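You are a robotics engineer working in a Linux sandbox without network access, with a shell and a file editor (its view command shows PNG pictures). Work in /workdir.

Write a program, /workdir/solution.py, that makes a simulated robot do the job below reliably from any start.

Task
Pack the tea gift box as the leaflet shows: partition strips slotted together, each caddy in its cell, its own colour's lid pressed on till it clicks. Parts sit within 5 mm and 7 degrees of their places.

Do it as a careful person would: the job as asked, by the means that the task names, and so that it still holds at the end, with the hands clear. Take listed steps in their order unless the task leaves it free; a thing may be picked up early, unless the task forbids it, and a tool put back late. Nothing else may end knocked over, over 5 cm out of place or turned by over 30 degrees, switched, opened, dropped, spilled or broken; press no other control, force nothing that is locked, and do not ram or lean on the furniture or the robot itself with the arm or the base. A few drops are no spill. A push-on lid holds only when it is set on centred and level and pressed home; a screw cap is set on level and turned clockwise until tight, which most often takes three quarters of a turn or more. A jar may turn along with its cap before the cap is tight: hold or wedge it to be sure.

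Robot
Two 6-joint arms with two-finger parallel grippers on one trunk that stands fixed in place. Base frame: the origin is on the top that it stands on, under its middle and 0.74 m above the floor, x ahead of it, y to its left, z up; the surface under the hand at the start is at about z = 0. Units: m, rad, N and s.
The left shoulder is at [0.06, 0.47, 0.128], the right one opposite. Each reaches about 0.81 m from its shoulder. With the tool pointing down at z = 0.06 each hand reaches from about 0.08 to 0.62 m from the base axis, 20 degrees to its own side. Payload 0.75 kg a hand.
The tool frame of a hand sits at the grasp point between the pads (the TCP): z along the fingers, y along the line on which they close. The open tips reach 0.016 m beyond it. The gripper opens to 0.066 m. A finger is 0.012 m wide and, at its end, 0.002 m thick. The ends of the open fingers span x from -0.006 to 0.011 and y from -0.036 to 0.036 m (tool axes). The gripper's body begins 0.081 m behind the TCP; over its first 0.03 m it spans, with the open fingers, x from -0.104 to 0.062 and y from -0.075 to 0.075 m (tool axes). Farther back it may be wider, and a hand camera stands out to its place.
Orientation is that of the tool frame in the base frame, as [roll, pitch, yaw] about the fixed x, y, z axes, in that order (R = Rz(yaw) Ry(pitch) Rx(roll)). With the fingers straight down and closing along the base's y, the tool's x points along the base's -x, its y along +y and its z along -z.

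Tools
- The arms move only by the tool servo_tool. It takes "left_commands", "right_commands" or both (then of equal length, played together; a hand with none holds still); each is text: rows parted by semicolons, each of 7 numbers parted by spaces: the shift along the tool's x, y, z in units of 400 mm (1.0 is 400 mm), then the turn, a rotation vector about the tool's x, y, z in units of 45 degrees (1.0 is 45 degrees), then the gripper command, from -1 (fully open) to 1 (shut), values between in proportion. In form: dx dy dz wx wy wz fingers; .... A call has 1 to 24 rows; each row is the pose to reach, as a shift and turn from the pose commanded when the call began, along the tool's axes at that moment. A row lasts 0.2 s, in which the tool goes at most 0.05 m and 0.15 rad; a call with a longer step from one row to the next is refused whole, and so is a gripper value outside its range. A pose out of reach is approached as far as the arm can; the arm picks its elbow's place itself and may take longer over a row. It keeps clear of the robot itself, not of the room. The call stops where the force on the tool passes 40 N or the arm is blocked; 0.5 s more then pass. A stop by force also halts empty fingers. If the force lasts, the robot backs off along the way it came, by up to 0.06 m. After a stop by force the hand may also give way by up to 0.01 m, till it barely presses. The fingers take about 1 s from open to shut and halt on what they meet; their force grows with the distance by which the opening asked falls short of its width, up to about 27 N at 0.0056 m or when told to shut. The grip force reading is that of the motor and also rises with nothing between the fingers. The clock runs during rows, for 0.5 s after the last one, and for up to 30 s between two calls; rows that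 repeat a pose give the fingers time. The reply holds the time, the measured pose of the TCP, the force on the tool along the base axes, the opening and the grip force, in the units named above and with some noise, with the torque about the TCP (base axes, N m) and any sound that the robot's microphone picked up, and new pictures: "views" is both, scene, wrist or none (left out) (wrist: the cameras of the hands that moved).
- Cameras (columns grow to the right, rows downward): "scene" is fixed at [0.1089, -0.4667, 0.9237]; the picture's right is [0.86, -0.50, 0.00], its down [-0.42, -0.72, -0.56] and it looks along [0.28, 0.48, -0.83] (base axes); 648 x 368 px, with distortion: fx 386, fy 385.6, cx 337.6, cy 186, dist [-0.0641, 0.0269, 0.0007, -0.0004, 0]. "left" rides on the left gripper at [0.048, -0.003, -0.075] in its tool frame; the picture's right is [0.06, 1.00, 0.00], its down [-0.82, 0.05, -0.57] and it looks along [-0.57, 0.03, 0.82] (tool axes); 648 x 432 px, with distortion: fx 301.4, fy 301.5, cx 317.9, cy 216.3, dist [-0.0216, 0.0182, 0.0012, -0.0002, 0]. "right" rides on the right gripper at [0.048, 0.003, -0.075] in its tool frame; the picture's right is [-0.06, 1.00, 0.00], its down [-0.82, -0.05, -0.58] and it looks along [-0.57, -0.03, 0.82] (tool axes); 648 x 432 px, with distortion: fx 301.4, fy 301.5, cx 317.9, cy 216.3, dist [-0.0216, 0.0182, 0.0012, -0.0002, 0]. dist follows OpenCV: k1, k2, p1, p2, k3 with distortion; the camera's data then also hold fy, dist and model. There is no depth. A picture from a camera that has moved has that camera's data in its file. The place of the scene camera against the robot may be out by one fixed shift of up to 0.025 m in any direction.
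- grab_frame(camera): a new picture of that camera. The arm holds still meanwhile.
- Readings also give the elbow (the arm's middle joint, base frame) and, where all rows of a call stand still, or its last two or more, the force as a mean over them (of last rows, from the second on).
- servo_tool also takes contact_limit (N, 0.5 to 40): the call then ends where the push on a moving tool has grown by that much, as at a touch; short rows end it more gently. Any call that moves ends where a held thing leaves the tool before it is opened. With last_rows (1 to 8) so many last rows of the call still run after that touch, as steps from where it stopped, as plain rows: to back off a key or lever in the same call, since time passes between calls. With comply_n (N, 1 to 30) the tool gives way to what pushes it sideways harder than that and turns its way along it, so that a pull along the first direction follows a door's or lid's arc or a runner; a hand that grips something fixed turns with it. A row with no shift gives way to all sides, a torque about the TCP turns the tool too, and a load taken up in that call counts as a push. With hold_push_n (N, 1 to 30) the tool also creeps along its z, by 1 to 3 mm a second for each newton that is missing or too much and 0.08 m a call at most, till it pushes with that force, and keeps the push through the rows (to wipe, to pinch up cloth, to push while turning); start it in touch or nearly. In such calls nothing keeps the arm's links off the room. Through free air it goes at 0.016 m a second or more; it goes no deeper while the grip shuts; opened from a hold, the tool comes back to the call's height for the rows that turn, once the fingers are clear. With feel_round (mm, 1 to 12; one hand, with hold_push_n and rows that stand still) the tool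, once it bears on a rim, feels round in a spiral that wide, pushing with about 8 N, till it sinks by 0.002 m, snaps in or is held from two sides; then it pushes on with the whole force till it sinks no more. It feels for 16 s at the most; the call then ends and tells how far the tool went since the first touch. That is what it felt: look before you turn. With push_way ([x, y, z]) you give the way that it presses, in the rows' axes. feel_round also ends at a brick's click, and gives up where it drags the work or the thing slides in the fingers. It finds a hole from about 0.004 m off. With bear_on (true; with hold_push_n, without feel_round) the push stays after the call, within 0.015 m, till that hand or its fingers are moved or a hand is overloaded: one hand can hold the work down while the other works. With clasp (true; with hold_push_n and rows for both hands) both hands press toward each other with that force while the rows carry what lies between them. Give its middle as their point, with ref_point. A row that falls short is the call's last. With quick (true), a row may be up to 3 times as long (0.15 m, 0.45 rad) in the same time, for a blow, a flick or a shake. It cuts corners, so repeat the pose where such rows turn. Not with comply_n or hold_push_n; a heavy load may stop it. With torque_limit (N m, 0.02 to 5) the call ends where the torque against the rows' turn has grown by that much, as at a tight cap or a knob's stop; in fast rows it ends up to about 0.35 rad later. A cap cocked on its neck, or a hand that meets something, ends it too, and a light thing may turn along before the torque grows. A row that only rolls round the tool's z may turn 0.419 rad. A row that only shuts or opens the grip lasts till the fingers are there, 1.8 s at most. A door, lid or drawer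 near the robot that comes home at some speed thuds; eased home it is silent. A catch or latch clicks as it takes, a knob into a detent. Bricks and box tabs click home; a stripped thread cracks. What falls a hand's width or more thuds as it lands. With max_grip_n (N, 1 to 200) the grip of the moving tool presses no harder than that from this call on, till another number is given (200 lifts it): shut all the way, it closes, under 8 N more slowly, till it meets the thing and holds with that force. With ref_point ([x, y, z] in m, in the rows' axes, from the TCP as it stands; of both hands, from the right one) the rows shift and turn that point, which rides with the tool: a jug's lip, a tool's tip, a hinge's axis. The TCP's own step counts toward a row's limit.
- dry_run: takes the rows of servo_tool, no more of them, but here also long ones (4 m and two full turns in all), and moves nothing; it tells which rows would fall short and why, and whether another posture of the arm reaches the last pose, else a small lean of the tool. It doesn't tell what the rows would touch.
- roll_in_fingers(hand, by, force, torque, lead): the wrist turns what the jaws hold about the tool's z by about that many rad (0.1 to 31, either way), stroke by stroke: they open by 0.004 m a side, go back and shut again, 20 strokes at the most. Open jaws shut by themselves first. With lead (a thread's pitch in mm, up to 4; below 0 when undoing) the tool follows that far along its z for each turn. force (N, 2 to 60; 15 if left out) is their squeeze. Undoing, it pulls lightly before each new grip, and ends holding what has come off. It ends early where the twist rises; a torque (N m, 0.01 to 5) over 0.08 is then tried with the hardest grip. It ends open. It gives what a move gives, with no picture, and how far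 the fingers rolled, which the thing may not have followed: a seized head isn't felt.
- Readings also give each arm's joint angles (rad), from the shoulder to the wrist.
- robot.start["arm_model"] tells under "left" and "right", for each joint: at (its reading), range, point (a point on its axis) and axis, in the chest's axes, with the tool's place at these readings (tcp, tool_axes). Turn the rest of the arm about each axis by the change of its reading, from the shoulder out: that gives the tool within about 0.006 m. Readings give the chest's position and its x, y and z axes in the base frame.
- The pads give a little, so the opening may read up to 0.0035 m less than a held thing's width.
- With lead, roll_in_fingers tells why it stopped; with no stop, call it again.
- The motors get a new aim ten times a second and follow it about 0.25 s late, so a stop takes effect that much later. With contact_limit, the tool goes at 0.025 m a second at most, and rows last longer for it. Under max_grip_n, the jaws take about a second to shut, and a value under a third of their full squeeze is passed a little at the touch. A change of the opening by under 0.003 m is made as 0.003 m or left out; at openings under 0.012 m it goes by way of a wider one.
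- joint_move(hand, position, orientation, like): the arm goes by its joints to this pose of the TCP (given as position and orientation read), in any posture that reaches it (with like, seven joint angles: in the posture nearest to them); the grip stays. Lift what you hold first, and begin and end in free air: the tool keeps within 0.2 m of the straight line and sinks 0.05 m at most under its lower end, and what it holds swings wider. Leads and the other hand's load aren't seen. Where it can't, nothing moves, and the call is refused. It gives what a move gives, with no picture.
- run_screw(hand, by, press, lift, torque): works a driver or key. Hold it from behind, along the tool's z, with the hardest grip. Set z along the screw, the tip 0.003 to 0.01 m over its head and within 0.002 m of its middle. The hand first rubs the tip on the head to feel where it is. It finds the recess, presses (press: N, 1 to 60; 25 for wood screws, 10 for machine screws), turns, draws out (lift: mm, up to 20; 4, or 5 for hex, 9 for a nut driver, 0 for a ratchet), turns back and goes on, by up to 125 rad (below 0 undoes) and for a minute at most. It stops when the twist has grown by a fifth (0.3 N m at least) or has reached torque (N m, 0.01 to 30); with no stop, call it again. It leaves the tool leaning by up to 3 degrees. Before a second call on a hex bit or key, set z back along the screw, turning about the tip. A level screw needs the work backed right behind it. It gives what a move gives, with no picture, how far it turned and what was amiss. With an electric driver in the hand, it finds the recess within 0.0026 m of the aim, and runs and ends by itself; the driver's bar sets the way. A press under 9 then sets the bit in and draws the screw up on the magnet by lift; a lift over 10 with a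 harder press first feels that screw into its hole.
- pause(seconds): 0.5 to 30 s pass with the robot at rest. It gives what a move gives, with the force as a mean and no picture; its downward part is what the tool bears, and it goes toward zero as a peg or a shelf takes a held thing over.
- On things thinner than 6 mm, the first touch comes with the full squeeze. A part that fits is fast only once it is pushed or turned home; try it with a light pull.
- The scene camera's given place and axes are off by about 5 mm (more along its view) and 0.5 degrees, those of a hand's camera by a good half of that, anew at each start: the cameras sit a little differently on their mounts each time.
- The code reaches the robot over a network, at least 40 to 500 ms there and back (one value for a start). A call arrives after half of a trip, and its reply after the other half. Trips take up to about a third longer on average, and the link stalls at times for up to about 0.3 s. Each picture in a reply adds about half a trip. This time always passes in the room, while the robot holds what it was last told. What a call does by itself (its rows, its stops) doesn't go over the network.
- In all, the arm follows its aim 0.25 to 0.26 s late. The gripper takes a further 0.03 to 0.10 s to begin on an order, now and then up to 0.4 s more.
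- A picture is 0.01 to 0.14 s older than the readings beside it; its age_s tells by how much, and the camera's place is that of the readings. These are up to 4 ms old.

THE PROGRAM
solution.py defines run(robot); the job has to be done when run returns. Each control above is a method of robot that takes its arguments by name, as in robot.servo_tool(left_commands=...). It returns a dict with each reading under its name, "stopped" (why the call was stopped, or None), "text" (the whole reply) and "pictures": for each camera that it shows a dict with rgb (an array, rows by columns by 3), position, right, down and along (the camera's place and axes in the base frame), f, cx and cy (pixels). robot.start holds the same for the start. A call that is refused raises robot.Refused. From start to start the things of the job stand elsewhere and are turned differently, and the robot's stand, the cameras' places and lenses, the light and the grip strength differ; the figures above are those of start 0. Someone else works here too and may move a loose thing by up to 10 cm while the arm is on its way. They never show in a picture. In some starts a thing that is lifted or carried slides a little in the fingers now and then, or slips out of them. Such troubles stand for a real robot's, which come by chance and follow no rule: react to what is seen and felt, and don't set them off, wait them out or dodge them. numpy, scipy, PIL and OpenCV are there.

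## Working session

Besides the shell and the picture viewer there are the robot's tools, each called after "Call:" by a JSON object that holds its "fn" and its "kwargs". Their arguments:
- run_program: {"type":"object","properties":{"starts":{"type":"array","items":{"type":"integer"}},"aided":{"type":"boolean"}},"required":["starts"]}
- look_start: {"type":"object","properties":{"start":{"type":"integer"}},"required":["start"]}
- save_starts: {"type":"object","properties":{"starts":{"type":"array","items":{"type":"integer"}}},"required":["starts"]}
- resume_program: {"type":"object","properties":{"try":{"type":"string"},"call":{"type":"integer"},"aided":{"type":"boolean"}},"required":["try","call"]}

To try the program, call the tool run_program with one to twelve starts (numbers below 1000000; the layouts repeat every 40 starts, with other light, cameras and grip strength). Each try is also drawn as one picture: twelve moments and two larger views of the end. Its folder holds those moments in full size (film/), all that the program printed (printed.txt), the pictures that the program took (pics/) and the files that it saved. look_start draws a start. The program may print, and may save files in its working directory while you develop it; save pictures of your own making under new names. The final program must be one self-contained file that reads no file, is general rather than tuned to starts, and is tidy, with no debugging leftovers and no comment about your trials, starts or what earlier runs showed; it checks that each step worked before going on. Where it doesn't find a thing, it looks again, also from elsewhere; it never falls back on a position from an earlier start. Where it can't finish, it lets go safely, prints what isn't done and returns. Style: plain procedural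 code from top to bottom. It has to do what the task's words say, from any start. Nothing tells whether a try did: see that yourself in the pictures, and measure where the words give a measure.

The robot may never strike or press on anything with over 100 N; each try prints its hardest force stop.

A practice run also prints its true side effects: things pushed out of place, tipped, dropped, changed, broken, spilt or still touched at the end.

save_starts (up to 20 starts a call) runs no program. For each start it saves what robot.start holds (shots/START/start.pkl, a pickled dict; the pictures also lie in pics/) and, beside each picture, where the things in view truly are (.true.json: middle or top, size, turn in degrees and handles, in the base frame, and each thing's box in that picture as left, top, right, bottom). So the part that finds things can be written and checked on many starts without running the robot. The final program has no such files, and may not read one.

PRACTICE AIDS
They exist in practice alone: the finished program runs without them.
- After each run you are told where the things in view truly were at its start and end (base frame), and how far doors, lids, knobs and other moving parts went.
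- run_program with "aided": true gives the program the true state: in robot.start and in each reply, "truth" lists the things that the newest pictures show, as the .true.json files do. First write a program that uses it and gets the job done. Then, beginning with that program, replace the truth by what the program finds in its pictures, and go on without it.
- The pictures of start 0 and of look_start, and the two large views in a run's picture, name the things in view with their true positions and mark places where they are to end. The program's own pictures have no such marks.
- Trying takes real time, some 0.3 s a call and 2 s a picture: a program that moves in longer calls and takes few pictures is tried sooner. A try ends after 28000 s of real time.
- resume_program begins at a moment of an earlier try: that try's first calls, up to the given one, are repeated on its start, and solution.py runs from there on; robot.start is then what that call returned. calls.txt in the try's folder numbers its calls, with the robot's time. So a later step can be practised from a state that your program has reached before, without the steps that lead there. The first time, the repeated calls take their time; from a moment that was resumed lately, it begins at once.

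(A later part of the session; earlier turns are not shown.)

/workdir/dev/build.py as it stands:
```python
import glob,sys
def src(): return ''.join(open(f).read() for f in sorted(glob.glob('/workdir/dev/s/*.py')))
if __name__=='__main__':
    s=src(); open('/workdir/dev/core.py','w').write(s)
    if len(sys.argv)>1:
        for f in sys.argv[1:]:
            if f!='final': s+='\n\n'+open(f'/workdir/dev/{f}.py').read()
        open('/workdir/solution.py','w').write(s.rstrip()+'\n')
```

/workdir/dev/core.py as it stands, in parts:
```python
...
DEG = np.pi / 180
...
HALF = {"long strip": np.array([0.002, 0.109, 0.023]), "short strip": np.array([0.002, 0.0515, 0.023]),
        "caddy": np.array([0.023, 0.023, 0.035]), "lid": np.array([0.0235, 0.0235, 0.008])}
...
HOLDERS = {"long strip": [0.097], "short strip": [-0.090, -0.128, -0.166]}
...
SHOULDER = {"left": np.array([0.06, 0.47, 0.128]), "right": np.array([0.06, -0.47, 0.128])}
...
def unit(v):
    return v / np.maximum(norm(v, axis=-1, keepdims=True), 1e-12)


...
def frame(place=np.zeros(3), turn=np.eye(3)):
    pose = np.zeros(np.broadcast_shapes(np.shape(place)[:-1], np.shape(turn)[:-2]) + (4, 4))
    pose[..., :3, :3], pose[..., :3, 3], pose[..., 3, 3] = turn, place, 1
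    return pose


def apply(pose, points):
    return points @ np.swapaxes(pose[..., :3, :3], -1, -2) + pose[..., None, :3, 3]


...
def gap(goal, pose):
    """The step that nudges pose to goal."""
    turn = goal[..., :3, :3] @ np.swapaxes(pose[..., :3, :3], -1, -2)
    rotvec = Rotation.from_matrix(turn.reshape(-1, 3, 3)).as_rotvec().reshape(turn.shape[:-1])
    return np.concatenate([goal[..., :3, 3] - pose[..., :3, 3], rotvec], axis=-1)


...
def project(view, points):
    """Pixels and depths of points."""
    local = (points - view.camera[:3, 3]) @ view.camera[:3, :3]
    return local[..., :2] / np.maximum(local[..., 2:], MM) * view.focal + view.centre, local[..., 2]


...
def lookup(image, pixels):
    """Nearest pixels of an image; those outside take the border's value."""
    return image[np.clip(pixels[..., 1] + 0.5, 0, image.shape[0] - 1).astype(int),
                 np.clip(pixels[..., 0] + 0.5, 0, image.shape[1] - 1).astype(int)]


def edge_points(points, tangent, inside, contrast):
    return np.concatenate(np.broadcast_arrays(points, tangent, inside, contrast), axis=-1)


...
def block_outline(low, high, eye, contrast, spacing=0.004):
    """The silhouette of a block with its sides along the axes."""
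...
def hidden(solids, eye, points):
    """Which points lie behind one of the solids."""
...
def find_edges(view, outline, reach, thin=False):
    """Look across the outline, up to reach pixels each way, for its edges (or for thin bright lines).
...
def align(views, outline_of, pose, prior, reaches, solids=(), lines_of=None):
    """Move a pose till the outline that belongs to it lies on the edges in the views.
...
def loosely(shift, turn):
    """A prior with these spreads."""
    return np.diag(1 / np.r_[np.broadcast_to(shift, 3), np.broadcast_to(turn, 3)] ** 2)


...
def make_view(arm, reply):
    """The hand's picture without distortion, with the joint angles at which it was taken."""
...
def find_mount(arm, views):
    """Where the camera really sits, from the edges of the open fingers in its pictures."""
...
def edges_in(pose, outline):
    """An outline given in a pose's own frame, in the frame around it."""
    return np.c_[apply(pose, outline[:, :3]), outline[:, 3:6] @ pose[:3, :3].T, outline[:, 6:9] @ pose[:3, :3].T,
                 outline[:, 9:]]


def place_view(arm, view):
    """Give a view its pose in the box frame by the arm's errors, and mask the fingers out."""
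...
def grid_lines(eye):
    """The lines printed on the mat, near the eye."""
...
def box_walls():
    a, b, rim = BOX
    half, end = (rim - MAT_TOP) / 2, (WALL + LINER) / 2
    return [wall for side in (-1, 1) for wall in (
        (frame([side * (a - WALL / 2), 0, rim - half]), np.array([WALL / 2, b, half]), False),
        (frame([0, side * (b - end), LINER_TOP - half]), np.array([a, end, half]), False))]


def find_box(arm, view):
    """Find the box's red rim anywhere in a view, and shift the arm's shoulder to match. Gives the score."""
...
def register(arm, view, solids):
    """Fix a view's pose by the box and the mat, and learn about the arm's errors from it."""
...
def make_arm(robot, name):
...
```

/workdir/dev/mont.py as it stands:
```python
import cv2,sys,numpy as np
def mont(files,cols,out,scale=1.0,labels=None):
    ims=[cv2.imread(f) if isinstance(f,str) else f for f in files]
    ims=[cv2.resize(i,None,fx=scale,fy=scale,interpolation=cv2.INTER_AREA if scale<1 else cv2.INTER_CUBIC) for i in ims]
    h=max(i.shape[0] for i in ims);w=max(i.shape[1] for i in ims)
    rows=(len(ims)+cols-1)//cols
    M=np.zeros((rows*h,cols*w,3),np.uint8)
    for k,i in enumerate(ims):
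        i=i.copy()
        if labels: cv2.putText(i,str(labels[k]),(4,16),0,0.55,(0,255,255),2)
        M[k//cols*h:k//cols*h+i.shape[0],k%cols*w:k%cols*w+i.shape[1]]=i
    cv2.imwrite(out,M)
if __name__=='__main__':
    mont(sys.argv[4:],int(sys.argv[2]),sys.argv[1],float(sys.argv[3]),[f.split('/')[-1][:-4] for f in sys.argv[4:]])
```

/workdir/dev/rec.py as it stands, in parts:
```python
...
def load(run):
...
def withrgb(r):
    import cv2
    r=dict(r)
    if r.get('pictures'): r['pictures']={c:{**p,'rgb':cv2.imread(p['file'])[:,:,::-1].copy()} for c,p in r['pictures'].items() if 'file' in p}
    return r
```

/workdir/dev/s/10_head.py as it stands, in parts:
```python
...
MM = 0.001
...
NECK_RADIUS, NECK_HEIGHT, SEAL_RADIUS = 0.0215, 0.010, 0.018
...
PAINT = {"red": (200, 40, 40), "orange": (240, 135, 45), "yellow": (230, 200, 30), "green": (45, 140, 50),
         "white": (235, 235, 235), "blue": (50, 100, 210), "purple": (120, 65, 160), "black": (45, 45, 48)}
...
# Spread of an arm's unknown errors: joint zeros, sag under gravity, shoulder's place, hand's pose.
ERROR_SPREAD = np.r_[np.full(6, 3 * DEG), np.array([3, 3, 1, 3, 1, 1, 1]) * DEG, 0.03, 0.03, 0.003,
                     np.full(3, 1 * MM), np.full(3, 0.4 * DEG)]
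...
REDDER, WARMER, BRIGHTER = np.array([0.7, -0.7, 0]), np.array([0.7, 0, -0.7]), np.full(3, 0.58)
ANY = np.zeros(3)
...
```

Call:
{"fn": "run_program", "kwargs": {"starts": [0,1,2,3,4,5,7,11], "aided": true}}

```text
start 0: the program ran to its end; ended at 81 s after 32 calls; force stops 0; side effects: none; picture: runs/012_start0/film.png
truly, at the start (base frame, m): long partition strip middle [0.497, -0.05, 0.031], turned -90.0 degrees; short partition strip middle [0.234, -0.05, 0.031], turned -90.0 degrees; short partition strip middle [0.272, -0.05, 0.031], turned -90.0 degrees; short partition strip middle [0.31, -0.05, 0.031], turned -90.0 degrees; tea caddy middle [0.546, 0.212, 0.039], turned 67.0 degrees; tea caddy middle [0.25, 0.132, 0.043], turned 33.0 degrees; tea caddy middle [0.396, 0.265, 0.043], turned -111.0 degrees; tea caddy middle [0.474, 0.118, 0.043], turned -110.0 degrees; tea caddy middle [0.479, 0.288, 0.043], turned 65.0 degrees; tea caddy middle [0.372, 0.12, 0.043], turned -78.0 degrees; tea caddy middle [0.245, 0.289, 0.043], turned 71.0 degrees; tea caddy middle [0.166, 0.366, 0.035], turned 159.0 degrees; red caddy lid middle [0.372, -0.22, 0.016], turned -90.0 degrees; orange caddy lid middle [0.257, -0.301, 0.016], turned 14.0 degrees; green caddy lid middle [0.462, -0.387, 0.016], turned -55.0 degrees; white caddy lid middle [0.16, -0.168, 0.008], turned 2.0 degrees
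truly, at the end (base frame, m): long partition strip middle [0.497, -0.05, 0.031], turned -90.0 degrees; short partition strip middle [0.234, -0.05, 0.031], turned -90.0 degrees; short partition strip middle [0.272, -0.05, 0.031], turned -90.0 degrees; short partition strip middle [0.31, -0.05, 0.031], turned -90.0 degrees; tea caddy middle [0.546, 0.212, 0.039], turned 67.0 degrees; tea caddy middle [0.25, 0.132, 0.043], turned 33.0 degrees; tea caddy middle [0.396, 0.265, 0.043], turned -111.0 degrees; tea caddy middle [0.474, 0.118, 0.043], turned -110.0 degrees; tea caddy middle [0.479, 0.288, 0.043], turned 65.0 degrees; tea caddy middle [0.372, 0.12, 0.043], turned -78.0 degrees; tea caddy middle [0.245, 0.289, 0.043], turned 71.0 degrees; tea caddy middle [0.166, 0.366, 0.035], turned 159.0 degrees; red caddy lid middle [0.372, -0.22, 0.016], turned -90.0 degrees; orange caddy lid middle [0.257, -0.301, 0.016], turned 14.0 degrees; yellow caddy lid middle [0.23, -0.228, 0.016], turned 8.0 degrees; green caddy lid middle [0.462, -0.387, 0.016], turned -55.0 degrees

start 1: the program ran to its end; ended at 85 s after 32 calls; force stops 0; side effects: none; picture: runs/012_start1/film.png
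truly, at the start (base frame, m): long partition strip middle [0.497, -0.05, 0.031], turned -90.0 degrees; short partition strip middle [0.234, -0.05, 0.031], turned -90.0 degrees; short partition strip middle [0.272, -0.05, 0.031], turned -90.0 degrees; short partition strip middle [0.31, -0.05, 0.031], turned -90.0 degrees; tea caddy middle [0.355, 0.193, 0.043], turned 21.0 degrees; tea caddy middle [0.192, 0.129, 0.038], turned -10.0 degrees; tea caddy middle [0.402, 0.296, 0.043], turned 69.0 degrees; tea caddy middle [0.474, 0.134, 0.043], turned -84.0 degrees; tea caddy middle [0.515, 0.209, 0.043], turned -114.0 degrees; tea caddy middle [0.372, 0.12, 0.043], turned -78.0 degrees; tea caddy middle [0.099, 0.197, 0.035], turned 62.0 degrees; tea caddy middle [0.255, 0.366, 0.035], turned -135.0 degrees; red caddy lid middle [0.369, -0.235, 0.016], turned 93.0 degrees; orange caddy lid middle [0.224, -0.389, 0.016], turned 111.0 degrees; green caddy lid middle [0.454, -0.329, 0.016], turned -143.0 degrees; white caddy lid middle [0.115, -0.153, 0.008], turned 9.0 degrees
truly, at the end (base frame, m): long partition strip middle [0.497, -0.05, 0.031], turned -90.0 degrees; short partition strip middle [0.234, -0.05, 0.031], turned -90.0 degrees; short partition strip middle [0.272, -0.05, 0.031], turned -90.0 degrees; short partition strip middle [0.31, -0.05, 0.031], turned -90.0 degrees; tea caddy middle [0.355, 0.193, 0.043], turned 21.0 degrees; tea caddy middle [0.192, 0.129, 0.038], turned -10.0 degrees; tea caddy middle [0.402, 0.296, 0.043], turned 69.0 degrees; tea caddy middle [0.474, 0.134, 0.043], turned -84.0 degrees; tea caddy middle [0.515, 0.209, 0.043], turned -114.0 degrees; tea caddy middle [0.372, 0.12, 0.043], turned -78.0 degrees; tea caddy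 middle [0.099, 0.197, 0.035], turned 62.0 degrees; tea caddy middle [0.255, 0.366, 0.035], turned -135.0 degrees; red caddy lid middle [0.369, -0.235, 0.016], turned 93.0 degrees; orange caddy lid middle [0.224, -0.389, 0.016], turned 111.0 degrees; yellow caddy lid middle [0.143, -0.3, 0.008], turned 135.0 degrees; green caddy lid middle [0.454, -0.329, 0.016], turned -143.0 degrees

start 2: the program ran to its end; ended at 84 s after 32 calls; force stops 0; side effects: none; picture: runs/012_start2/film.png
truly, at the start (base frame, m): long partition strip middle [0.497, -0.05, 0.031], turned -90.0 degrees; short partition strip middle [0.234, -0.05, 0.031], turned -90.0 degrees; short partition strip middle [0.272, -0.05, 0.031], turned -90.0 degrees; short partition strip middle [0.31, -0.05, 0.031], turned -90.0 degrees; tea caddy middle [0.372, 0.196, 0.043], turned -102.0 degrees; tea caddy middle [0.175, 0.115, 0.023], turned -93.0 degrees; tea caddy middle [0.375, 0.305, 0.043], turned -81.0 degrees; tea caddy middle [0.452, 0.12, 0.043], turned -102.0 degrees; tea caddy middle [0.49, 0.19, 0.043], turned -26.0 degrees; tea caddy middle [0.372, 0.12, 0.043], turned -78.0 degrees; tea caddy middle [0.284, 0.212, 0.043], turned -124.0 degrees; tea caddy middle [0.276, 0.365, 0.035], turned 85.0 degrees; red caddy lid middle [0.372, -0.22, 0.016], turned -90.0 degrees; orange caddy lid middle [0.265, -0.387, 0.016], turned -169.0 degrees; yellow caddy lid middle [0.214, -0.28, 0.015], turned -160.0 degrees; green caddy lid middle [0.479, -0.283, 0.016], turned -89.0 degrees
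truly, at the end (base frame, m): long partition strip middle [0.497, -0.05, 0.031], turned -90.0 degrees; short partition strip middle [0.234, -0.05, 0.031], turned -90.0 degrees; short partition strip middle [0.272, -0.05, 0.031], turned -90.0 degrees; short partition strip middle [0.31, -0.05, 0.031], turned -90.0 degrees; tea caddy middle [0.372, 0.196, 0.043], turned -102.0 degrees; tea caddy middle [0.175, 0.115, 0.023], turned -93.0 degrees; tea caddy middle [0.375, 0.305, 0.043], turned -81.0 degrees; tea caddy middle [0.452, 0.12, 0.043], turned -102.0 degrees; tea caddy middle [0.49, 0.19, 0.043], turned -26.0 degrees; tea caddy middle [0.372, 0.12, 0.043], turned -78.0 degrees; tea caddy middle [0.284, 0.212, 0.043], turned -124.0 degrees; tea caddy middle [0.276, 0.365, 0.035], turned 85.0 degrees; red caddy lid middle [0.372, -0.22, 0.016], turned -90.0 degrees; orange caddy lid middle [0.265, -0.387, 0.016], turned -169.0 degrees; yellow caddy lid middle [0.214, -0.28, 0.015], turned -160.0 degrees; green caddy lid middle [0.479, -0.283, 0.016], turned -89.0 degrees

start 3: the program ran to its end; ended at 80 s after 32 calls; force stops 0; side effects: none; picture: runs/012_start3/film.png
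truly, at the start (base frame, m): long partition strip middle [0.497, -0.05, 0.031], turned -90.0 degrees; short partition strip middle [0.234, -0.05, 0.031], turned -90.0 degrees; short partition strip middle [0.272, -0.05, 0.031], turned -90.0 degrees; short partition strip middle [0.31, -0.05, 0.031], turned -90.0 degrees; tea caddy middle [0.372, 0.196, 0.043], turned -102.0 degrees; tea caddy middle [0.166, 0.11, 0.035], turned 90.0 degrees; tea caddy middle [0.416, 0.298, 0.043], turned 17.0 degrees; tea caddy middle [0.444, 0.136, 0.043], turned -148.0 degrees; tea caddy middle [0.456, 0.215, 0.043], turned 138.0 degrees; tea caddy middle [0.372, 0.12, 0.043], turned -78.0 degrees; tea caddy middle [0.195, 0.311, 0.039], turned 109.0 degrees; tea caddy middle [0.115, 0.187, 0.035], turned 81.0 degrees; red caddy lid middle [0.372, -0.22, 0.016], turned -90.0 degrees; orange caddy lid middle [0.199, -0.275, 0.013], turned 118.0 degrees; yellow caddy lid middle [0.198, -0.356, 0.012], turned 15.0 degrees; green caddy lid middle [0.378, -0.417, 0.016], turned 156.0 degrees
truly, at the end (base frame, m): long partition strip middle [0.497, -0.05, 0.031], turned -90.0 degrees; short partition strip middle [0.234, -0.05, 0.031], turned -90.0 degrees; short partition strip middle [0.272, -0.05, 0.031], turned -90.0 degrees; short partition strip middle [0.31, -0.05, 0.031], turned -90.0 degrees; tea caddy middle [0.372, 0.196, 0.043], turned -102.0 degrees; tea caddy middle [0.166, 0.11, 0.035], turned 90.0 degrees; tea caddy middle [0.416, 0.298, 0.043], turned 17.0 degrees; tea caddy middle [0.444, 0.136, 0.043], turned -148.0 degrees; tea caddy middle [0.456, 0.215, 0.043], turned 138.0 degrees; tea caddy middle [0.372, 0.12, 0.043], turned -78.0 degrees; tea caddy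 middle [0.195, 0.311, 0.039], turned 109.0 degrees; tea caddy middle [0.115, 0.187, 0.035], turned 81.0 degrees; red caddy lid middle [0.372, -0.22, 0.016], turned -90.0 degrees; orange caddy lid middle [0.199, -0.275, 0.013], turned 118.0 degrees; yellow caddy lid middle [0.198, -0.356, 0.012], turned 15.0 degrees; green caddy lid middle [0.378, -0.417, 0.016], turned 156.0 degrees

start 4: the program ran to its end; ended at 84 s after 32 calls; force stops 0; side effects: none; picture: runs/012_start4/film.png
truly, at the start (base frame, m): long partition strip middle [0.497, 0.0, 0.031], turned -90.0 degrees; short partition strip middle [0.234, 0.0, 0.031], turned -90.0 degrees; short partition strip middle [0.272, 0.0, 0.031], turned -90.0 degrees; short partition strip middle [0.31, 0.0, 0.031], turned -90.0 degrees; tea caddy middle [0.46, 0.339, 0.043], turned -68.0 degrees; tea caddy middle [0.218, 0.154, 0.043], turned 106.0 degrees; tea caddy middle [0.461, 0.246, 0.043], turned -104.0 degrees; tea caddy middle [0.452, 0.17, 0.043], turned -102.0 degrees; tea caddy middle [0.582, 0.258, 0.023], turned 90.0 degrees; tea caddy middle [0.377, 0.198, 0.043], turned 89.0 degrees; tea caddy middle [0.242, 0.316, 0.043], turned -79.0 degrees; tea caddy middle [0.292, 0.246, 0.043], turned -90.0 degrees; red caddy lid middle [0.372, -0.17, 0.016], turned -90.0 degrees; orange caddy lid middle [0.226, -0.144, 0.016], turned -108.0 degrees; yellow caddy lid middle [0.261, -0.264, 0.016], turned -43.0 degrees; green caddy lid middle [0.485, -0.235, 0.016], turned -94.0 degrees
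truly, at the end (base frame, m): long partition strip middle [0.497, 0.0, 0.031], turned -90.0 degrees; short partition strip middle [0.234, 0.0, 0.031], turned -90.0 degrees; short partition strip middle [0.272, 0.0, 0.031], turned -90.0 degrees; short partition strip middle [0.31, 0.0, 0.031], turned -90.0 degrees; tea caddy middle [0.46, 0.339, 0.043], turned -68.0 degrees; tea caddy middle [0.218, 0.154, 0.043], turned 106.0 degrees; tea caddy middle [0.461, 0.246, 0.043], turned -104.0 degrees; tea caddy middle [0.452, 0.17, 0.043], turned -102.0 degrees; tea caddy middle [0.582, 0.258, 0.023], turned 90.0 degrees; tea caddy middle [0.377, 0.198, 0.043], turned 89.0 degrees; tea caddy middle [0.242, 0.316, 0.043], turned -79.0 degrees; tea caddy middle [0.292, 0.246, 0.043], turned -90.0 degrees; red caddy lid middle [0.372, -0.17, 0.016], turned -90.0 degrees; orange caddy lid middle [0.226, -0.144, 0.016], turned -108.0 degrees; yellow caddy lid middle [0.261, -0.264, 0.016], turned -43.0 degrees; green caddy lid middle [0.485, -0.235, 0.016], turned -94.0 degrees

start 5: the program ran to its end; ended at 78 s after 32 calls; force stops 0; side effects: none; picture: runs/012_start5/film.png
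truly, at the start (base frame, m): long partition strip middle [0.497, 0.05, 0.031], turned -90.0 degrees; short partition strip middle [0.234, 0.05, 0.031], turned -90.0 degrees; short partition strip middle [0.272, 0.05, 0.031], turned -90.0 degrees; short partition strip middle [0.31, 0.05, 0.031], turned -90.0 degrees; tea caddy middle [0.359, 0.365, 0.043], turned 171.0 degrees; tea caddy middle [0.163, 0.252, 0.023], turned 84.0 degrees; tea caddy middle [0.445, 0.406, 0.043], turned -53.0 degrees; tea caddy middle [0.454, 0.251, 0.043], turned -5.0 degrees; tea caddy middle [0.578, 0.309, 0.023], turned -89.0 degrees; tea caddy middle [0.376, 0.244, 0.043], turned 118.0 degrees; tea caddy middle [0.289, 0.312, 0.043], turned 69.0 degrees; tea caddy middle [0.157, 0.349, 0.035], turned 56.0 degrees; red caddy lid middle [0.372, -0.12, 0.016], turned -90.0 degrees; orange caddy lid middle [0.253, -0.192, 0.016], turned 47.0 degrees; yellow caddy lid middle [0.26, -0.049, 0.016], turned 82.0 degrees; green caddy lid middle [0.442, -0.249, 0.016], turned 91.0 degrees
truly, at the end (base frame, m): long partition strip middle [0.497, 0.05, 0.031], turned -90.0 degrees; short partition strip middle [0.234, 0.05, 0.031], turned -90.0 degrees; short partition strip middle [0.272, 0.05, 0.031], turned -90.0 degrees; short partition strip middle [0.31, 0.05, 0.031], turned -90.0 degrees; tea caddy middle [0.359, 0.365, 0.043], turned 171.0 degrees; tea caddy middle [0.163, 0.252, 0.023], turned 84.0 degrees; tea caddy middle [0.445, 0.406, 0.043], turned -53.0 degrees; tea caddy middle [0.454, 0.251, 0.043], turned -5.0 degrees; tea caddy middle [0.578, 0.309, 0.023], turned -89.0 degrees; tea caddy middle [0.376, 0.244, 0.043], turned 118.0 degrees; tea caddy middle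 [0.289, 0.312, 0.043], turned 69.0 degrees; tea caddy middle [0.157, 0.349, 0.035], turned 56.0 degrees; red caddy lid middle [0.372, -0.12, 0.016], turned -90.0 degrees; orange caddy lid middle [0.253, -0.192, 0.016], turned 47.0 degrees; yellow caddy lid middle [0.26, -0.049, 0.016], turned 82.0 degrees; green caddy lid middle [0.442, -0.249, 0.016], turned 91.0 degrees

start 7: the program ran to its end; ended at 79 s after 32 calls; force stops 0; side effects: none; picture: runs/012_start7/film.png
truly, at the start (base frame, m): long partition strip middle [0.447, 0.0, 0.031], turned -90.0 degrees; short partition strip middle [0.184, 0.0, 0.031], turned -90.0 degrees; short partition strip middle [0.222, 0.0, 0.031], turned -90.0 degrees; short partition strip middle [0.26, 0.0, 0.031], turned -90.0 degrees; tea caddy middle [0.305, 0.238, 0.043], turned 164.0 degrees; tea caddy middle [0.148, 0.181, 0.039], turned -145.0 degrees; tea caddy middle [0.383, 0.357, 0.043], turned 101.0 degrees; tea caddy middle [0.428, 0.179, 0.043], turned -110.0 degrees; tea caddy middle [0.454, 0.267, 0.043], turned -100.0 degrees; tea caddy middle [0.322, 0.17, 0.043], turned -78.0 degrees; tea caddy middle [0.183, 0.262, 0.043], turned 98.0 degrees; tea caddy middle [0.124, 0.336, 0.023], turned 93.0 degrees; red caddy lid middle [0.331, -0.158, 0.016], turned 83.0 degrees; orange caddy lid middle [0.227, -0.353, 0.016], turned 87.0 degrees; yellow caddy lid middle [0.241, -0.148, 0.016], turned 12.0 degrees; green caddy lid middle [0.349, -0.389, 0.014], turned -165.0 degrees
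truly, at the end (base frame, m): long partition strip middle [0.447, 0.0, 0.031], turned -90.0 degrees; short partition strip middle [0.184, 0.0, 0.031], turned -90.0 degrees; short partition strip middle [0.222, 0.0, 0.031], turned -90.0 degrees; short partition strip middle [0.26, 0.0, 0.031], turned -90.0 degrees; tea caddy middle [0.305, 0.238, 0.043], turned 164.0 degrees; tea caddy middle [0.148, 0.181, 0.039], turned -145.0 degrees; tea caddy middle [0.383, 0.357, 0.043], turned 101.0 degrees; tea caddy middle [0.428, 0.179, 0.043], turned -110.0 degrees; tea caddy middle [0.454, 0.267, 0.043], turned -100.0 degrees; tea caddy middle [0.322, 0.17, 0.043], turned -78.0 degrees; tea caddy middle [0.183, 0.262, 0.043], turned 98.0 degrees; tea caddy middle [0.124, 0.336, 0.023], turned 93.0 degrees; red caddy lid middle [0.331, -0.158, 0.016], turned 83.0 degrees; orange caddy lid middle [0.227, -0.353, 0.016], turned 87.0 degrees; yellow caddy lid middle [0.241, -0.148, 0.016], turned 12.0 degrees; green caddy lid middle [0.349, -0.389, 0.014], turned -165.0 degrees

start 11: the program ran to its end; ended at 83 s after 32 calls; force stops 0; side effects: none; picture: runs/012_start11/film.png
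truly, at the start (base frame, m): long partition strip middle [0.447, 0.0, 0.031], turned -90.0 degrees; short partition strip middle [0.184, 0.0, 0.031], turned -90.0 degrees; short partition strip middle [0.222, 0.0, 0.031], turned -90.0 degrees; short partition strip middle [0.26, 0.0, 0.031], turned -90.0 degrees; tea caddy middle [0.403, 0.291, 0.043], turned -169.0 degrees; tea caddy middle [0.195, 0.176, 0.043], turned 62.0 degrees; tea caddy middle [0.357, 0.367, 0.043], turned 46.0 degrees; tea caddy middle [0.439, 0.177, 0.043], turned -98.0 degrees; tea caddy middle [0.518, 0.297, 0.023], turned -95.0 degrees; tea caddy middle [0.322, 0.17, 0.043], turned -78.0 degrees; tea caddy middle [0.236, 0.43, 0.023], turned -180.0 degrees; tea caddy middle [0.062, 0.264, 0.035], turned 152.0 degrees; red caddy lid middle [0.322, -0.17, 0.016], turned -90.0 degrees; orange caddy lid middle [0.205, -0.337, 0.016], turned 3.0 degrees; yellow caddy lid middle [0.218, -0.223, 0.016], turned -138.0 degrees; green caddy lid middle [0.297, -0.33, 0.016], turned -171.0 degrees
truly, at the end (base frame, m): long partition strip middle [0.447, 0.0, 0.031], turned -90.0 degrees; short partition strip middle [0.184, 0.0, 0.031], turned -90.0 degrees; short partition strip middle [0.222, 0.0, 0.031], turned -90.0 degrees; short partition strip middle [0.26, 0.0, 0.031], turned -90.0 degrees; tea caddy middle [0.403, 0.291, 0.043], turned -169.0 degrees; tea caddy middle [0.195, 0.176, 0.043], turned 62.0 degrees; tea caddy middle [0.357, 0.367, 0.043], turned 46.0 degrees; tea caddy middle [0.439, 0.177, 0.043], turned -98.0 degrees; tea caddy middle [0.518, 0.297, 0.023], turned -95.0 degrees; tea caddy middle [0.322, 0.17, 0.043], turned -78.0 degrees; tea caddy middle [0.236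, 0.43, 0.023], turned -180.0 degrees; tea caddy middle [0.062, 0.264, 0.035], turned 152.0 degrees; red caddy lid middle [0.322, -0.17, 0.016], turned -90.0 degrees; orange caddy lid middle [0.205, -0.337, 0.016], turned 3.0 degrees; yellow caddy lid middle [0.218, -0.223, 0.016], turned -138.0 degrees; green caddy lid middle [0.297, -0.33, 0.016], turned -171.0 degrees
```

```bash
cd /workdir/dev; cat > t_load.py <<'EOF'
from core import *
import rec,pickle,time,os,json
from mont import mont
np.set_printoptions(linewidth=200,suppress=True,precision=2)
class Dummy: pass
def survey(run,verbose=False):
    L=rec.load(run); rb=Dummy(); rb.start=L[0][2]; out={}
    T={}
    for n,kw,r in L:
        k=0
        for t in r.get('truth',[]):
            T[(t['name'],tuple(t['centre']))]=t
    c=np.array([t for t in T.values() if t['name'].startswith('long')][0]['centre'])*[1,1,0]-[.097,0,0]
    for h in SHOULDER:
        arm=make_arm(rb,h)
        Vs=[make_view(arm,rec.withrgb(r)) for n,kw,r in L[1:] if h in (r.get('pictures') or {})][:13]
        find_mount(arm,Vs[:4]); sc=find_box(arm,Vs[0])
        sol=box_walls()+[(frame([x,0,.031]),HALF[k],False) for k in HOLDERS for x in HOLDERS[k]]
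        res=[]
        for V in Vs:
            place_view(arm,V);c0=V.camera@inv(arm.mount)
            ok=register(arm,V,sol);d=gap(V.camera@inv(arm.mount),c0);res.append(round(float(norm(d[:3])*1000),1) if ok else None)
        if verbose: print(run,h,'box',round(float(sc),2),res,gap(arm.mount,arm.nominal_mount)[:3]*1000,arm.errors[:6]/DEG)
        for V in Vs: register(arm,V,sol)
        out[h]=(arm,Vs)
    return out,[dict(t,p=np.array(t['centre'])-c) for t in T.values()]
if __name__=='__main__':
    for s in (0,1,2,3,4,5,7,11):
        o,T=survey(f'/workdir/runs/012_start{s}',True)
        if s==5: mont([np.uint8(V.image[...,::-1]) for V in o['left'][1][1:]],4,'/workdir/tmp/m1.png',.75,labels=range(1,13))
    print(T[0],len(T))
EOF
python t_load.py
```

```text
/workdir/runs/012_start0 left box 0.62 [8.1, 5.9, 1.0, 1.6, 0.3, 1.9, 0.7, 0.9, 0.3, 0.2, 1.1, 0.8, 0.7] [ 1.21  0.93 -3.18] [ 0.15  0.17  0.25 -0.67 -1.99 -2.79]
/workdir/runs/012_start0 right box 0.62 [18.0, 1.4, 0.9, 1.3, 1.3, 1.5, 1.0, 0.4, 1.4, 1.4, 1.5, 0.8, 0.6] [ 0.35  1.14 -1.54] [ 1.05  0.15 -0.46 -3.76  0.4   2.1 ]
/workdir/runs/012_start1 left box 0.62 [8.0, 2.9, 1.3, 1.6, 1.4, 2.7, 1.3, 1.1, 0.7, 0.5, 0.9, 1.0, 0.4] [-1.97 -0.4   2.27] [ 1.02 -0.2  -0.14 -3.29  1.1  -1.68]
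/workdir/runs/012_start1 right box 0.64 [7.0, 4.4, 2.7, 1.6, 1.1, 1.1, 1.0, 1.3, 0.8, 0.4, 1.0, 0.1, 0.5] [-1.42  0.13  0.85] [-0.05 -0.17 -0.01  0.06 -1.54 -2.83]
/workdir/runs/012_start2 left box 0.68 [9.9, 0.4, 0.9, 1.4, None, 1.1, 0.7, 0.7, 0.2, 0.6, 0.4, 0.8, 0.6] [-3.34  1.4   2.18] [-0.17  0.05 -0.1   0.06 -2.28  0.09]
/workdir/runs/012_start2 right box 0.58 [16.4, 13.3, 1.0, 1.6, 1.3, 0.8, 0.9, 0.6, 1.2, 1.4, 0.9, 0.4, 0.8] [ 0.78  1.44 -1.63] [ 0.85 -0.27 -0.35 -2.52 -2.83  5.96]
/workdir/runs/012_start3 left box 0.59 [14.7, 7.6, 1.7, 0.9, 2.7, 1.4, 2.2, 0.3, 0.7, 0.3, 0.9, 0.3, 0.7] [-0.89  0.44  2.61] [-0.96  0.09 -0.24  2.92  1.9   1.46]
/workdir/runs/012_start3 right box 0.6 [29.3, 10.4, 2.8, 2.6, 1.1, 1.0, 2.1, 1.3, 0.9, 0.6, 1.8, 1.7, 1.4] [-1.09 -2.01  0.5 ] [ 2.49  0.24 -0.46 -7.45  0.83 -2.15]
/workdir/runs/012_start4 left box 0.73 [4.8, 3.4, 0.5, 1.1, 0.9, 1.7, 0.4, 0.7, 0.5, 0.3, 0.6, 0.1, 0.1] [ 1.2   1.01 -1.51] [ 0.25 -0.24  0.36 -1.12  2.14 -2.02]
/workdir/runs/012_start4 right box 0.7 [9.8, 15.3, 2.3, 1.0, 0.2, 1.4, 1.4, 1.1, 0.3, 0.9, 0.8, 0.4, 0.5] [-0.86 -2.66 -1.29] [ 0.85 -0.08 -0.07 -2.57 -0.2  -6.73]
/workdir/runs/012_start5 left box 0.7 [7.6, 4.6, 1.2, 1.0, 1.2, 1.5, 1.1, 0.5, 0.9, 0.7, 0.9, 0.4, 0.6] [-3.89  1.9   6.95] [-0.16  0.19 -0.26  0.47  0.99 -3.48]
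/workdir/runs/012_start5 right box 0.63 [5.5, 8.6, 2.1, 1.6, 0.4, 1.1, 0.9, 1.4, 0.4, 0.4, 1.4, 0.2, 0.4] [-1.16 -1.48 -2.7 ] [-0.32 -0.13 -0.02  0.94 -0.61 -4.31]
/workdir/runs/012_start7 left box 0.73 [2.5, 1.0, 0.4, 1.2, 1.4, 3.3, 1.1, 0.5, 0.2, 1.2, 0.8, 0.4, 0.5] [-0.3   0.13  3.11] [-0.13 -0.18  0.28  0.2  -0.1  -1.53]
/workdir/runs/012_start7 right box 0.68 [6.7, 11.3, 0.8, 1.6, 1.8, 1.7, 1.7, 0.6, 0.8, 1.4, 1.2, 0.9, 0.7] [ 0.29 -2.52 -1.46] [-0.85 -0.3   0.5   2.57  0.59  4.76]
/workdir/runs/012_start11 left box 0.65 [6.7, 8.5, 0.8, 1.3, 1.7, 2.2, 1.1, 0.5, 1.0, 1.2, 1.1, 0.4, 0.5] [-2.42 -0.38  2.37] [ 0.53 -0.48  0.54 -1.64 -1.24 -3.03]
/workdir/runs/012_start11 right box 0.65 [15.7, 5.3, 0.4, 2.3, 1.7, 1.9, 1.2, 0.9, 0.4, 1.7, 1.2, 0.4, 0.8] [-1.33 -1.92  1.56] [-1.43 -0.43  0.29  4.92 -1.13 -3.05]
{'name': 'long partition strip', 'centre': [0.447, 0.0, 0.031], 'size': [0.218, 0.004, 0.046], 'yaw': -90.0, 'tilt': 0, 'foot_top_z': [0.008, 0.054], 'p': array([0.1 , 0.  , 0.03])} 16
```

View /workdir/tmp/m1.png

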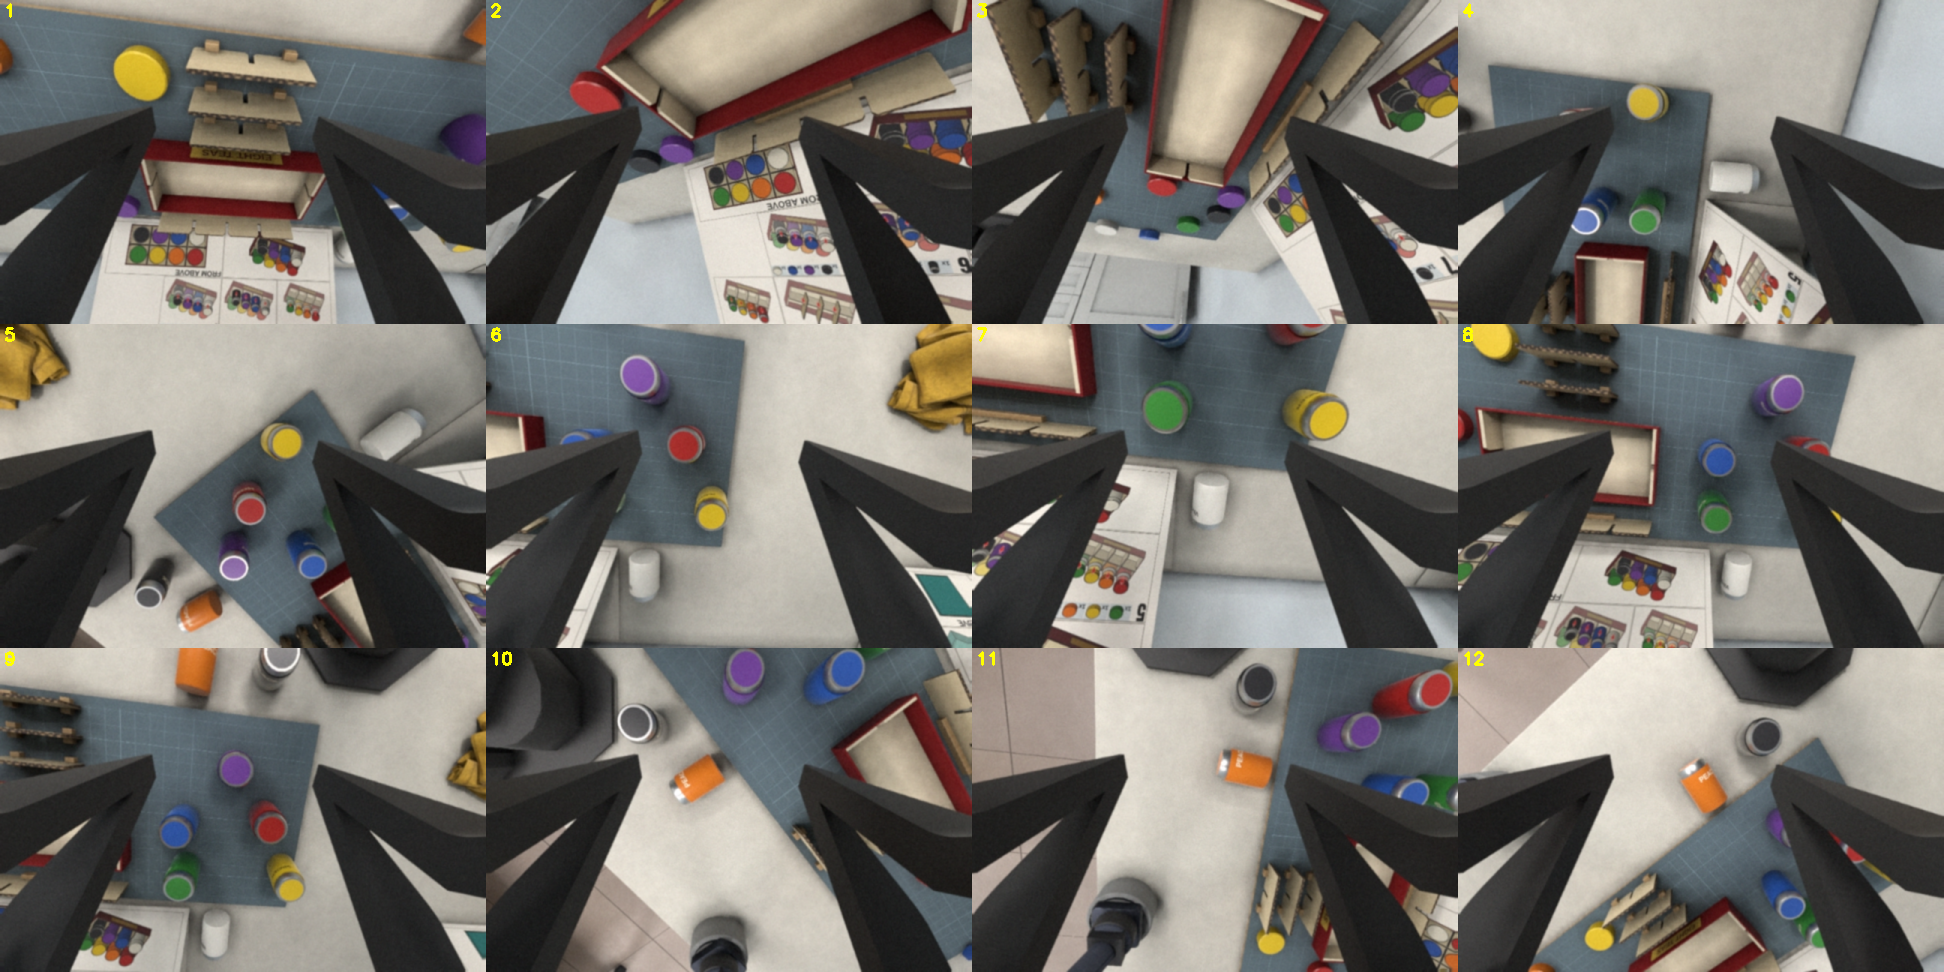

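```bash
cd /workdir/dev; sed -i 's/np.r_\[np.full(6, 3 \* DEG), np.array(\[3, 3, 1, 3, 1, 1, 1\]) \* DEG, 0.03/np.r_[np.array([3, 1.5, 1.5, 4, 3, 4, 2, 2, 1, 2, 1, 1, 1]) * DEG, 0.03/' s/10_head.py
cat > s/60_things.py <<'EOF'
# ---------------------------------------------------------------- finding the parts

def arc(radius, height, angles, contrast):
    """Points of a circle about the z axis; the inside is toward the middle of the thing."""
    out = np.stack([np.cos(angles), np.sin(angles), 0 * angles], -1)
    points = radius * out + np.asarray(height)[..., None] * Z
    return edge_points(points, np.cross(Z, out), -unit(points), contrast)


def drum_outline(radius, low, high, eye, contrast, count):
    """The silhouette of a cylinder about the z axis: its lower arc, its sides and its upper arc."""
    toward = np.arctan2(eye[..., 1:2], eye[..., 0:1])
    graze = np.arccos(np.minimum(radius / np.maximum(norm(eye[..., :2], axis=-1, keepdims=True), MM), 1))
    spots = (np.arange(count) + 0.5) / count * 2 - 1
    near, far = toward + graze * spots, toward + np.pi + (np.pi - graze) * spots
    heights = (low + high) / 2 + (high - low) / 2 * spots[::2]
    sides = [arc(radius, heights, toward + side * graze + 0 * heights, contrast) for side in (-1, 1)]
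    sides = np.concatenate(sides, axis=-2)
    sides[..., 3:6] = Z
    return (arc(radius, low, np.where(eye[..., 2:] > low, near, far), contrast), sides,
            arc(radius, high, np.where(eye[..., 2:] < high, near, far), contrast))


def round_outline(thing, eye, count):
    """The edges of a caddy or a lid for one or many eyes, and which of them each eye can see."""
    radius, _, half = HALF[thing.kind]
    paint = np.array(PAINT[thing.colour], float)
    tint = unit(paint - paint.mean()) if np.ptp(paint) > 30 else ANY
    beside = norm(eye[..., :2], axis=-1, keepdims=True) > radius * 1.15
    circle = (np.arange(2 * count) + 0.5) * np.pi / count + 0 * eye[..., :1]
    if thing.kind == "lid":
        foot, sides, top = drum_outline(radius - 0.2 * MM, -half, half - 0.4 * MM, eye, tint, count)
        parts = [(foot, beside | (eye[..., 2:] < -half)), (sides[..., ::4, :], beside),
                 (top, beside | (eye[..., 2:] > half))]
    else:
        foot, sides, shoulder = drum_outline(radius, -half, half - NECK_HEIGHT, eye, tint, count)
        crown = drum_outline(NECK_RADIUS, half - NECK_HEIGHT, half, eye, ANY, count)[2]
        facing = unit(eye - half * Z)[..., 2:]
        parts = [(foot, beside | (facing < 0)), (sides, beside), (shoulder, beside & (facing < 0.2)),
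                 (crown, beside & (facing < 0.25)), (arc(SEAL_RADIUS, half, circle, tint), facing > 0.25)]
    return (np.concatenate([part for part, _ in parts], axis=-2),
            np.concatenate([np.broadcast_to(shown, part.shape[:-1]) for part, shown in parts], axis=-1))


def outline_of(thing, eye):
    if thing.kind.endswith("strip"):
        return block_outline(-HALF[thing.kind], HALF[thing.kind], eye, WARMER, 0.002)
    outline, shown = round_outline(thing, eye, 24)
    return outline[shown]


def solid_of(thing):
    return thing.pose, HALF[thing.kind], not thing.kind.endswith("strip")


EOF
python build.py; cat > t_dim.py <<'EOF'
from t_load import *
import core
C=list(PAINT)
def things_of(T):
    out=[];k=0
    for t in T:
        if t['name']=='tea caddy': kind,col='caddy',C[k%8];k+=1
        elif 'lid' in t['name']: kind,col='lid',t['name'].split()[0]
        else: continue
        out.append(Record(kind=kind,colour=col,pose=frame(t['p']),t=t))
    return out
if __name__=='__main__':
  S={}
  for s in (0,1,2,3,4,5,7,11):
    o,T=survey(f'/workdir/runs/012_start{s}'); Th=things_of(T)
    for th in Th:
        if th.t['tilt']>0: continue
        Vs=o['left' if th.kind=='caddy' else 'right'][1]; sol=box_walls()+[solid_of(x) for x in Th if x is not th]
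        f=align(Vs,lambda e:outline_of(th,e),th.pose,loosely(.005,.1),[6,4,3,2],sol)
        cols=[];mats=[]
        for V in Vs:
            eye=V.camera[:3,3]; e=apply(inv(f.pose),eye[None])[0]
            half=HALF[th.kind][2]; ang=np.arange(24)*np.pi/12
            tests={'top':arc(core.SEAL_RADIUS,half,ang,ANY),'neck':drum_outline(NECK_RADIUS,0,half,e,ANY,12)[2],'side':drum_outline(.023,-half,half-.01,e,ANY,12)[1],'foot':drum_outline(.023,-half,half-.01,e,ANY,12)[0]} if th.kind=='caddy' else dict(zip(['lfoot','lside','ltop'],drum_outline(.0233,-half,half-.0004,e,ANY,12)))
            for k,ol in tests.items():
                ol=edges_in(f.pose,ol); ol=ol[~hidden(sol,eye,ol[:,:3])]
                P,n,m,st=find_edges(V,ol,2); S.setdefault(k,[]).extend((m*project(V,P)[1]/301*1000)[st>15])
            p=apply(f.pose,np.array([[0,0,half]])); px,d=project(V,p)
            if lookup(V.free,px)[0] and not hidden(sol,eye,p)[0]:
                g=grid_lines(eye)[:,:3]+[.01,.01,0]; gp,_=project(V,g); ok=lookup(V.free,gp)
                if ok.sum()>50: cols.append(lookup(V.image,px)[0]); mats.append(np.median(lookup(V.image,gp[ok]),0))
        if s in(0,3,5) or th.colour in('white','black'):
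          d=gap(f.pose,th.pose); print(s,th.kind,th.colour,(d[:3]*1000).round(1),(d[3:5]/DEG).round(1),f.count,round(f.share,2),np.median(cols,0).round(),np.median(mats,0).round(),np.round(np.array(cols).mean(1)/np.array(mats).mean(1),1))
  for k,v in S.items(): print(k,len(v),np.percentile(v,[25,50,75]))
EOF
python t_dim.py
```

```text
0 caddy orange [-0.1  0.2  2.9] [ 0.  -0.1] 529 0.72 [207. 121.  51.] [ 78.  91. 100.] [1.4 1.4]
0 caddy yellow [0.1 0.5 1.6] [-0.5 -0.5] 505 0.66 [191. 167.  38.] [75. 86. 95.] [1.7 1.3 1.5]
0 caddy green [ 0.3  0.2 -1.1] [-2.1 -2.4] 778 0.49 [ 60. 126.  59.] [75. 81. 83.] [1.  1.2 1.1 0.9 1.  0.9 0.9]
0 caddy white [ 0.3 -0.1 -1.3] [ 0.5 -0.6] 452 0.76 [186. 189. 185.] [75. 86. 95.] [2.3 2.  2. ]
0 caddy blue [-0.   0.4 -1. ] [-1.7 -1. ] 732 0.53 [ 46.  81. 154.] [78. 82. 93.] [1.2 1.2 1.1 0.9]
0 caddy purple [-0.2  0.1  0.2] [ 0.9 -1.5] 568 0.48 [109.  72. 148.] [ 81.  86. 103.] [1.4 1.3 1.2]
0 caddy black [-0.5  0.9  0.1] [-0.6 -0.4] 474 0.71 [79. 80. 82.] [78. 81. 99.] [1.2 0.7]
0 lid red [-0.  -0.5 -0.8] [-0.9 -0. ] 358 0.92 [149.  43.  40.] [78. 86. 94.] [1.  0.9 0.9]
0 lid orange [-0.2 -0.3 -0.1] [-1.9  1. ] 358 0.93 [190. 109.  47.] [78. 86. 94.] [1.4 1.3 1.3]
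0 lid green [-0.2  0.1 -0.1] [4.1 1.1] 286 0.93 [ 53. 116.  52.] [72. 85. 93.] [0.9 1.  0.9]
numpy/_core/fromnumeric.py:3860: RuntimeWarning: Mean of empty slice.
  return _methods._mean(a, axis=axis, dtype=dtype,
numpy/_core/_methods.py:144: RuntimeWarning: invalid value encountered in scalar divide
  ret = ret.dtype.type(ret / rcount)
Traceback (most recent call last):
  File "/workdir/dev/t_dim.py", line 33, in <module>
    d=gap(f.pose,th.pose); print(s,th.kind,th.colour,(d[:3]*1000).round(1),(d[3:5]/DEG).round(1),f.count,round(f.share,2),np.median(cols,0).round(),np.median(mats,0).round(),np.round(np.array(cols).mean(1)/np.array(mats).mean(1),1))
                                                                                                                                                                                       ~~~~~~~~~~~~~~~~~~~^^^
numpy.exceptions.AxisError: axis 1 is out of bounds for array of dimension 1
```

```bash
cd /workdir/dev; python - <<'EOF'
s=open('t_dim.py').read()
s=s.replace("if s in(0,3,5) or th.colour in('white','black'):","if cols and th.colour in('white','black'):")
s=s.replace("ol=edges_in(f.pose,ol)","ol=edges_in(th.pose,ol)").replace("find_edges(V,ol,2)","find_edges(V,ol,4)")
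s=s.replace("arc(core.SEAL_RADIUS,half,ang,ANY)","arc(core.SEAL_RADIUS,half,ang,(lambda p:unit(p-p.mean()) if np.ptp(p)>30 else ANY)(np.array(PAINT[th.colour],float)))")
open('t_dim.py','w').write(s)
EOF
python t_dim.py 2>&1 | tail -32
```

```text
0 caddy white [ 0.3 -0.1 -1.3] [ 0.5 -0.6] 452 0.76 [186. 189. 185.] [75. 86. 95.] [2.3 2.  2. ]
0 caddy black [-0.5  0.9  0.1] [-0.6 -0.4] 474 0.71 [79. 80. 82.] [78. 81. 99.] [1.2 0.7]
1 caddy white [-0.  -0.2  2. ] [ 0.2 -1. ] 521 0.74 [180. 180. 172.] [72. 77. 79.] [2.4 2.4 2.5 2.  1.7]
1 caddy black [0.3 0.2 1.2] [-0.6  0.7] 571 0.67 [51. 50. 52.] [ 84.  94. 100.] [0.6 0.5]
1 lid white [-0.4  1.8 -6.2] [11.2  0.1] 183 0.73 [216. 215. 208.] [78. 91. 97.] [2.4]
2 caddy white [0.1 0.  1.3] [-0.3 -0.6] 442 0.76 [214. 212. 200.] [87. 96. 98.] [2.3 2.3 2. ]
2 caddy black [-0.5  0.3  1.1] [-0.5  0.2] 461 0.72 [50. 49. 50.] [86. 95. 99.] [0.5 0.5]
3 caddy white [-0.6  0.3  2.4] [-0.1 -1.3] 500 0.78 [176. 174. 169.] [74. 82. 90.] [2.8 2.1 1.9]
3 caddy black [-0.3 -1.5 -8.1] [1.2 0.3] 316 0.68 [56. 55. 57.] [70. 80. 88.] [0.7]
4 caddy black [0.8 0.5 0.1] [0.4 0.8] 711 0.77 [55. 52. 49.] [85. 87. 90.] [0.5 0.8 0.7 0.6]
5 caddy black [-0.8  0.8 -0.1] [-0.6 -0.5] 460 0.68 [94. 92. 93.] [78. 86. 95.] [1.1 1.6 0.9]
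7 caddy white [-0.4  0.6  1.4] [-1.1 -1. ] 458 0.84 [197. 196. 193.] [77. 89. 92.] [2.5 2.2 2.1]
top 5977 [0.81 1.17 1.56]
neck 2903 [1.09 1.91 2.49]
side 3520 [-0.25  0.25  1.11]
foot 3202 [0.24 0.75 1.29]
lfoot 2382 [-0.3   0.1   0.98]
lside 2231 [-0.39  0.05  0.65]
ltop 2017 [0.12 0.54 0.96]
```

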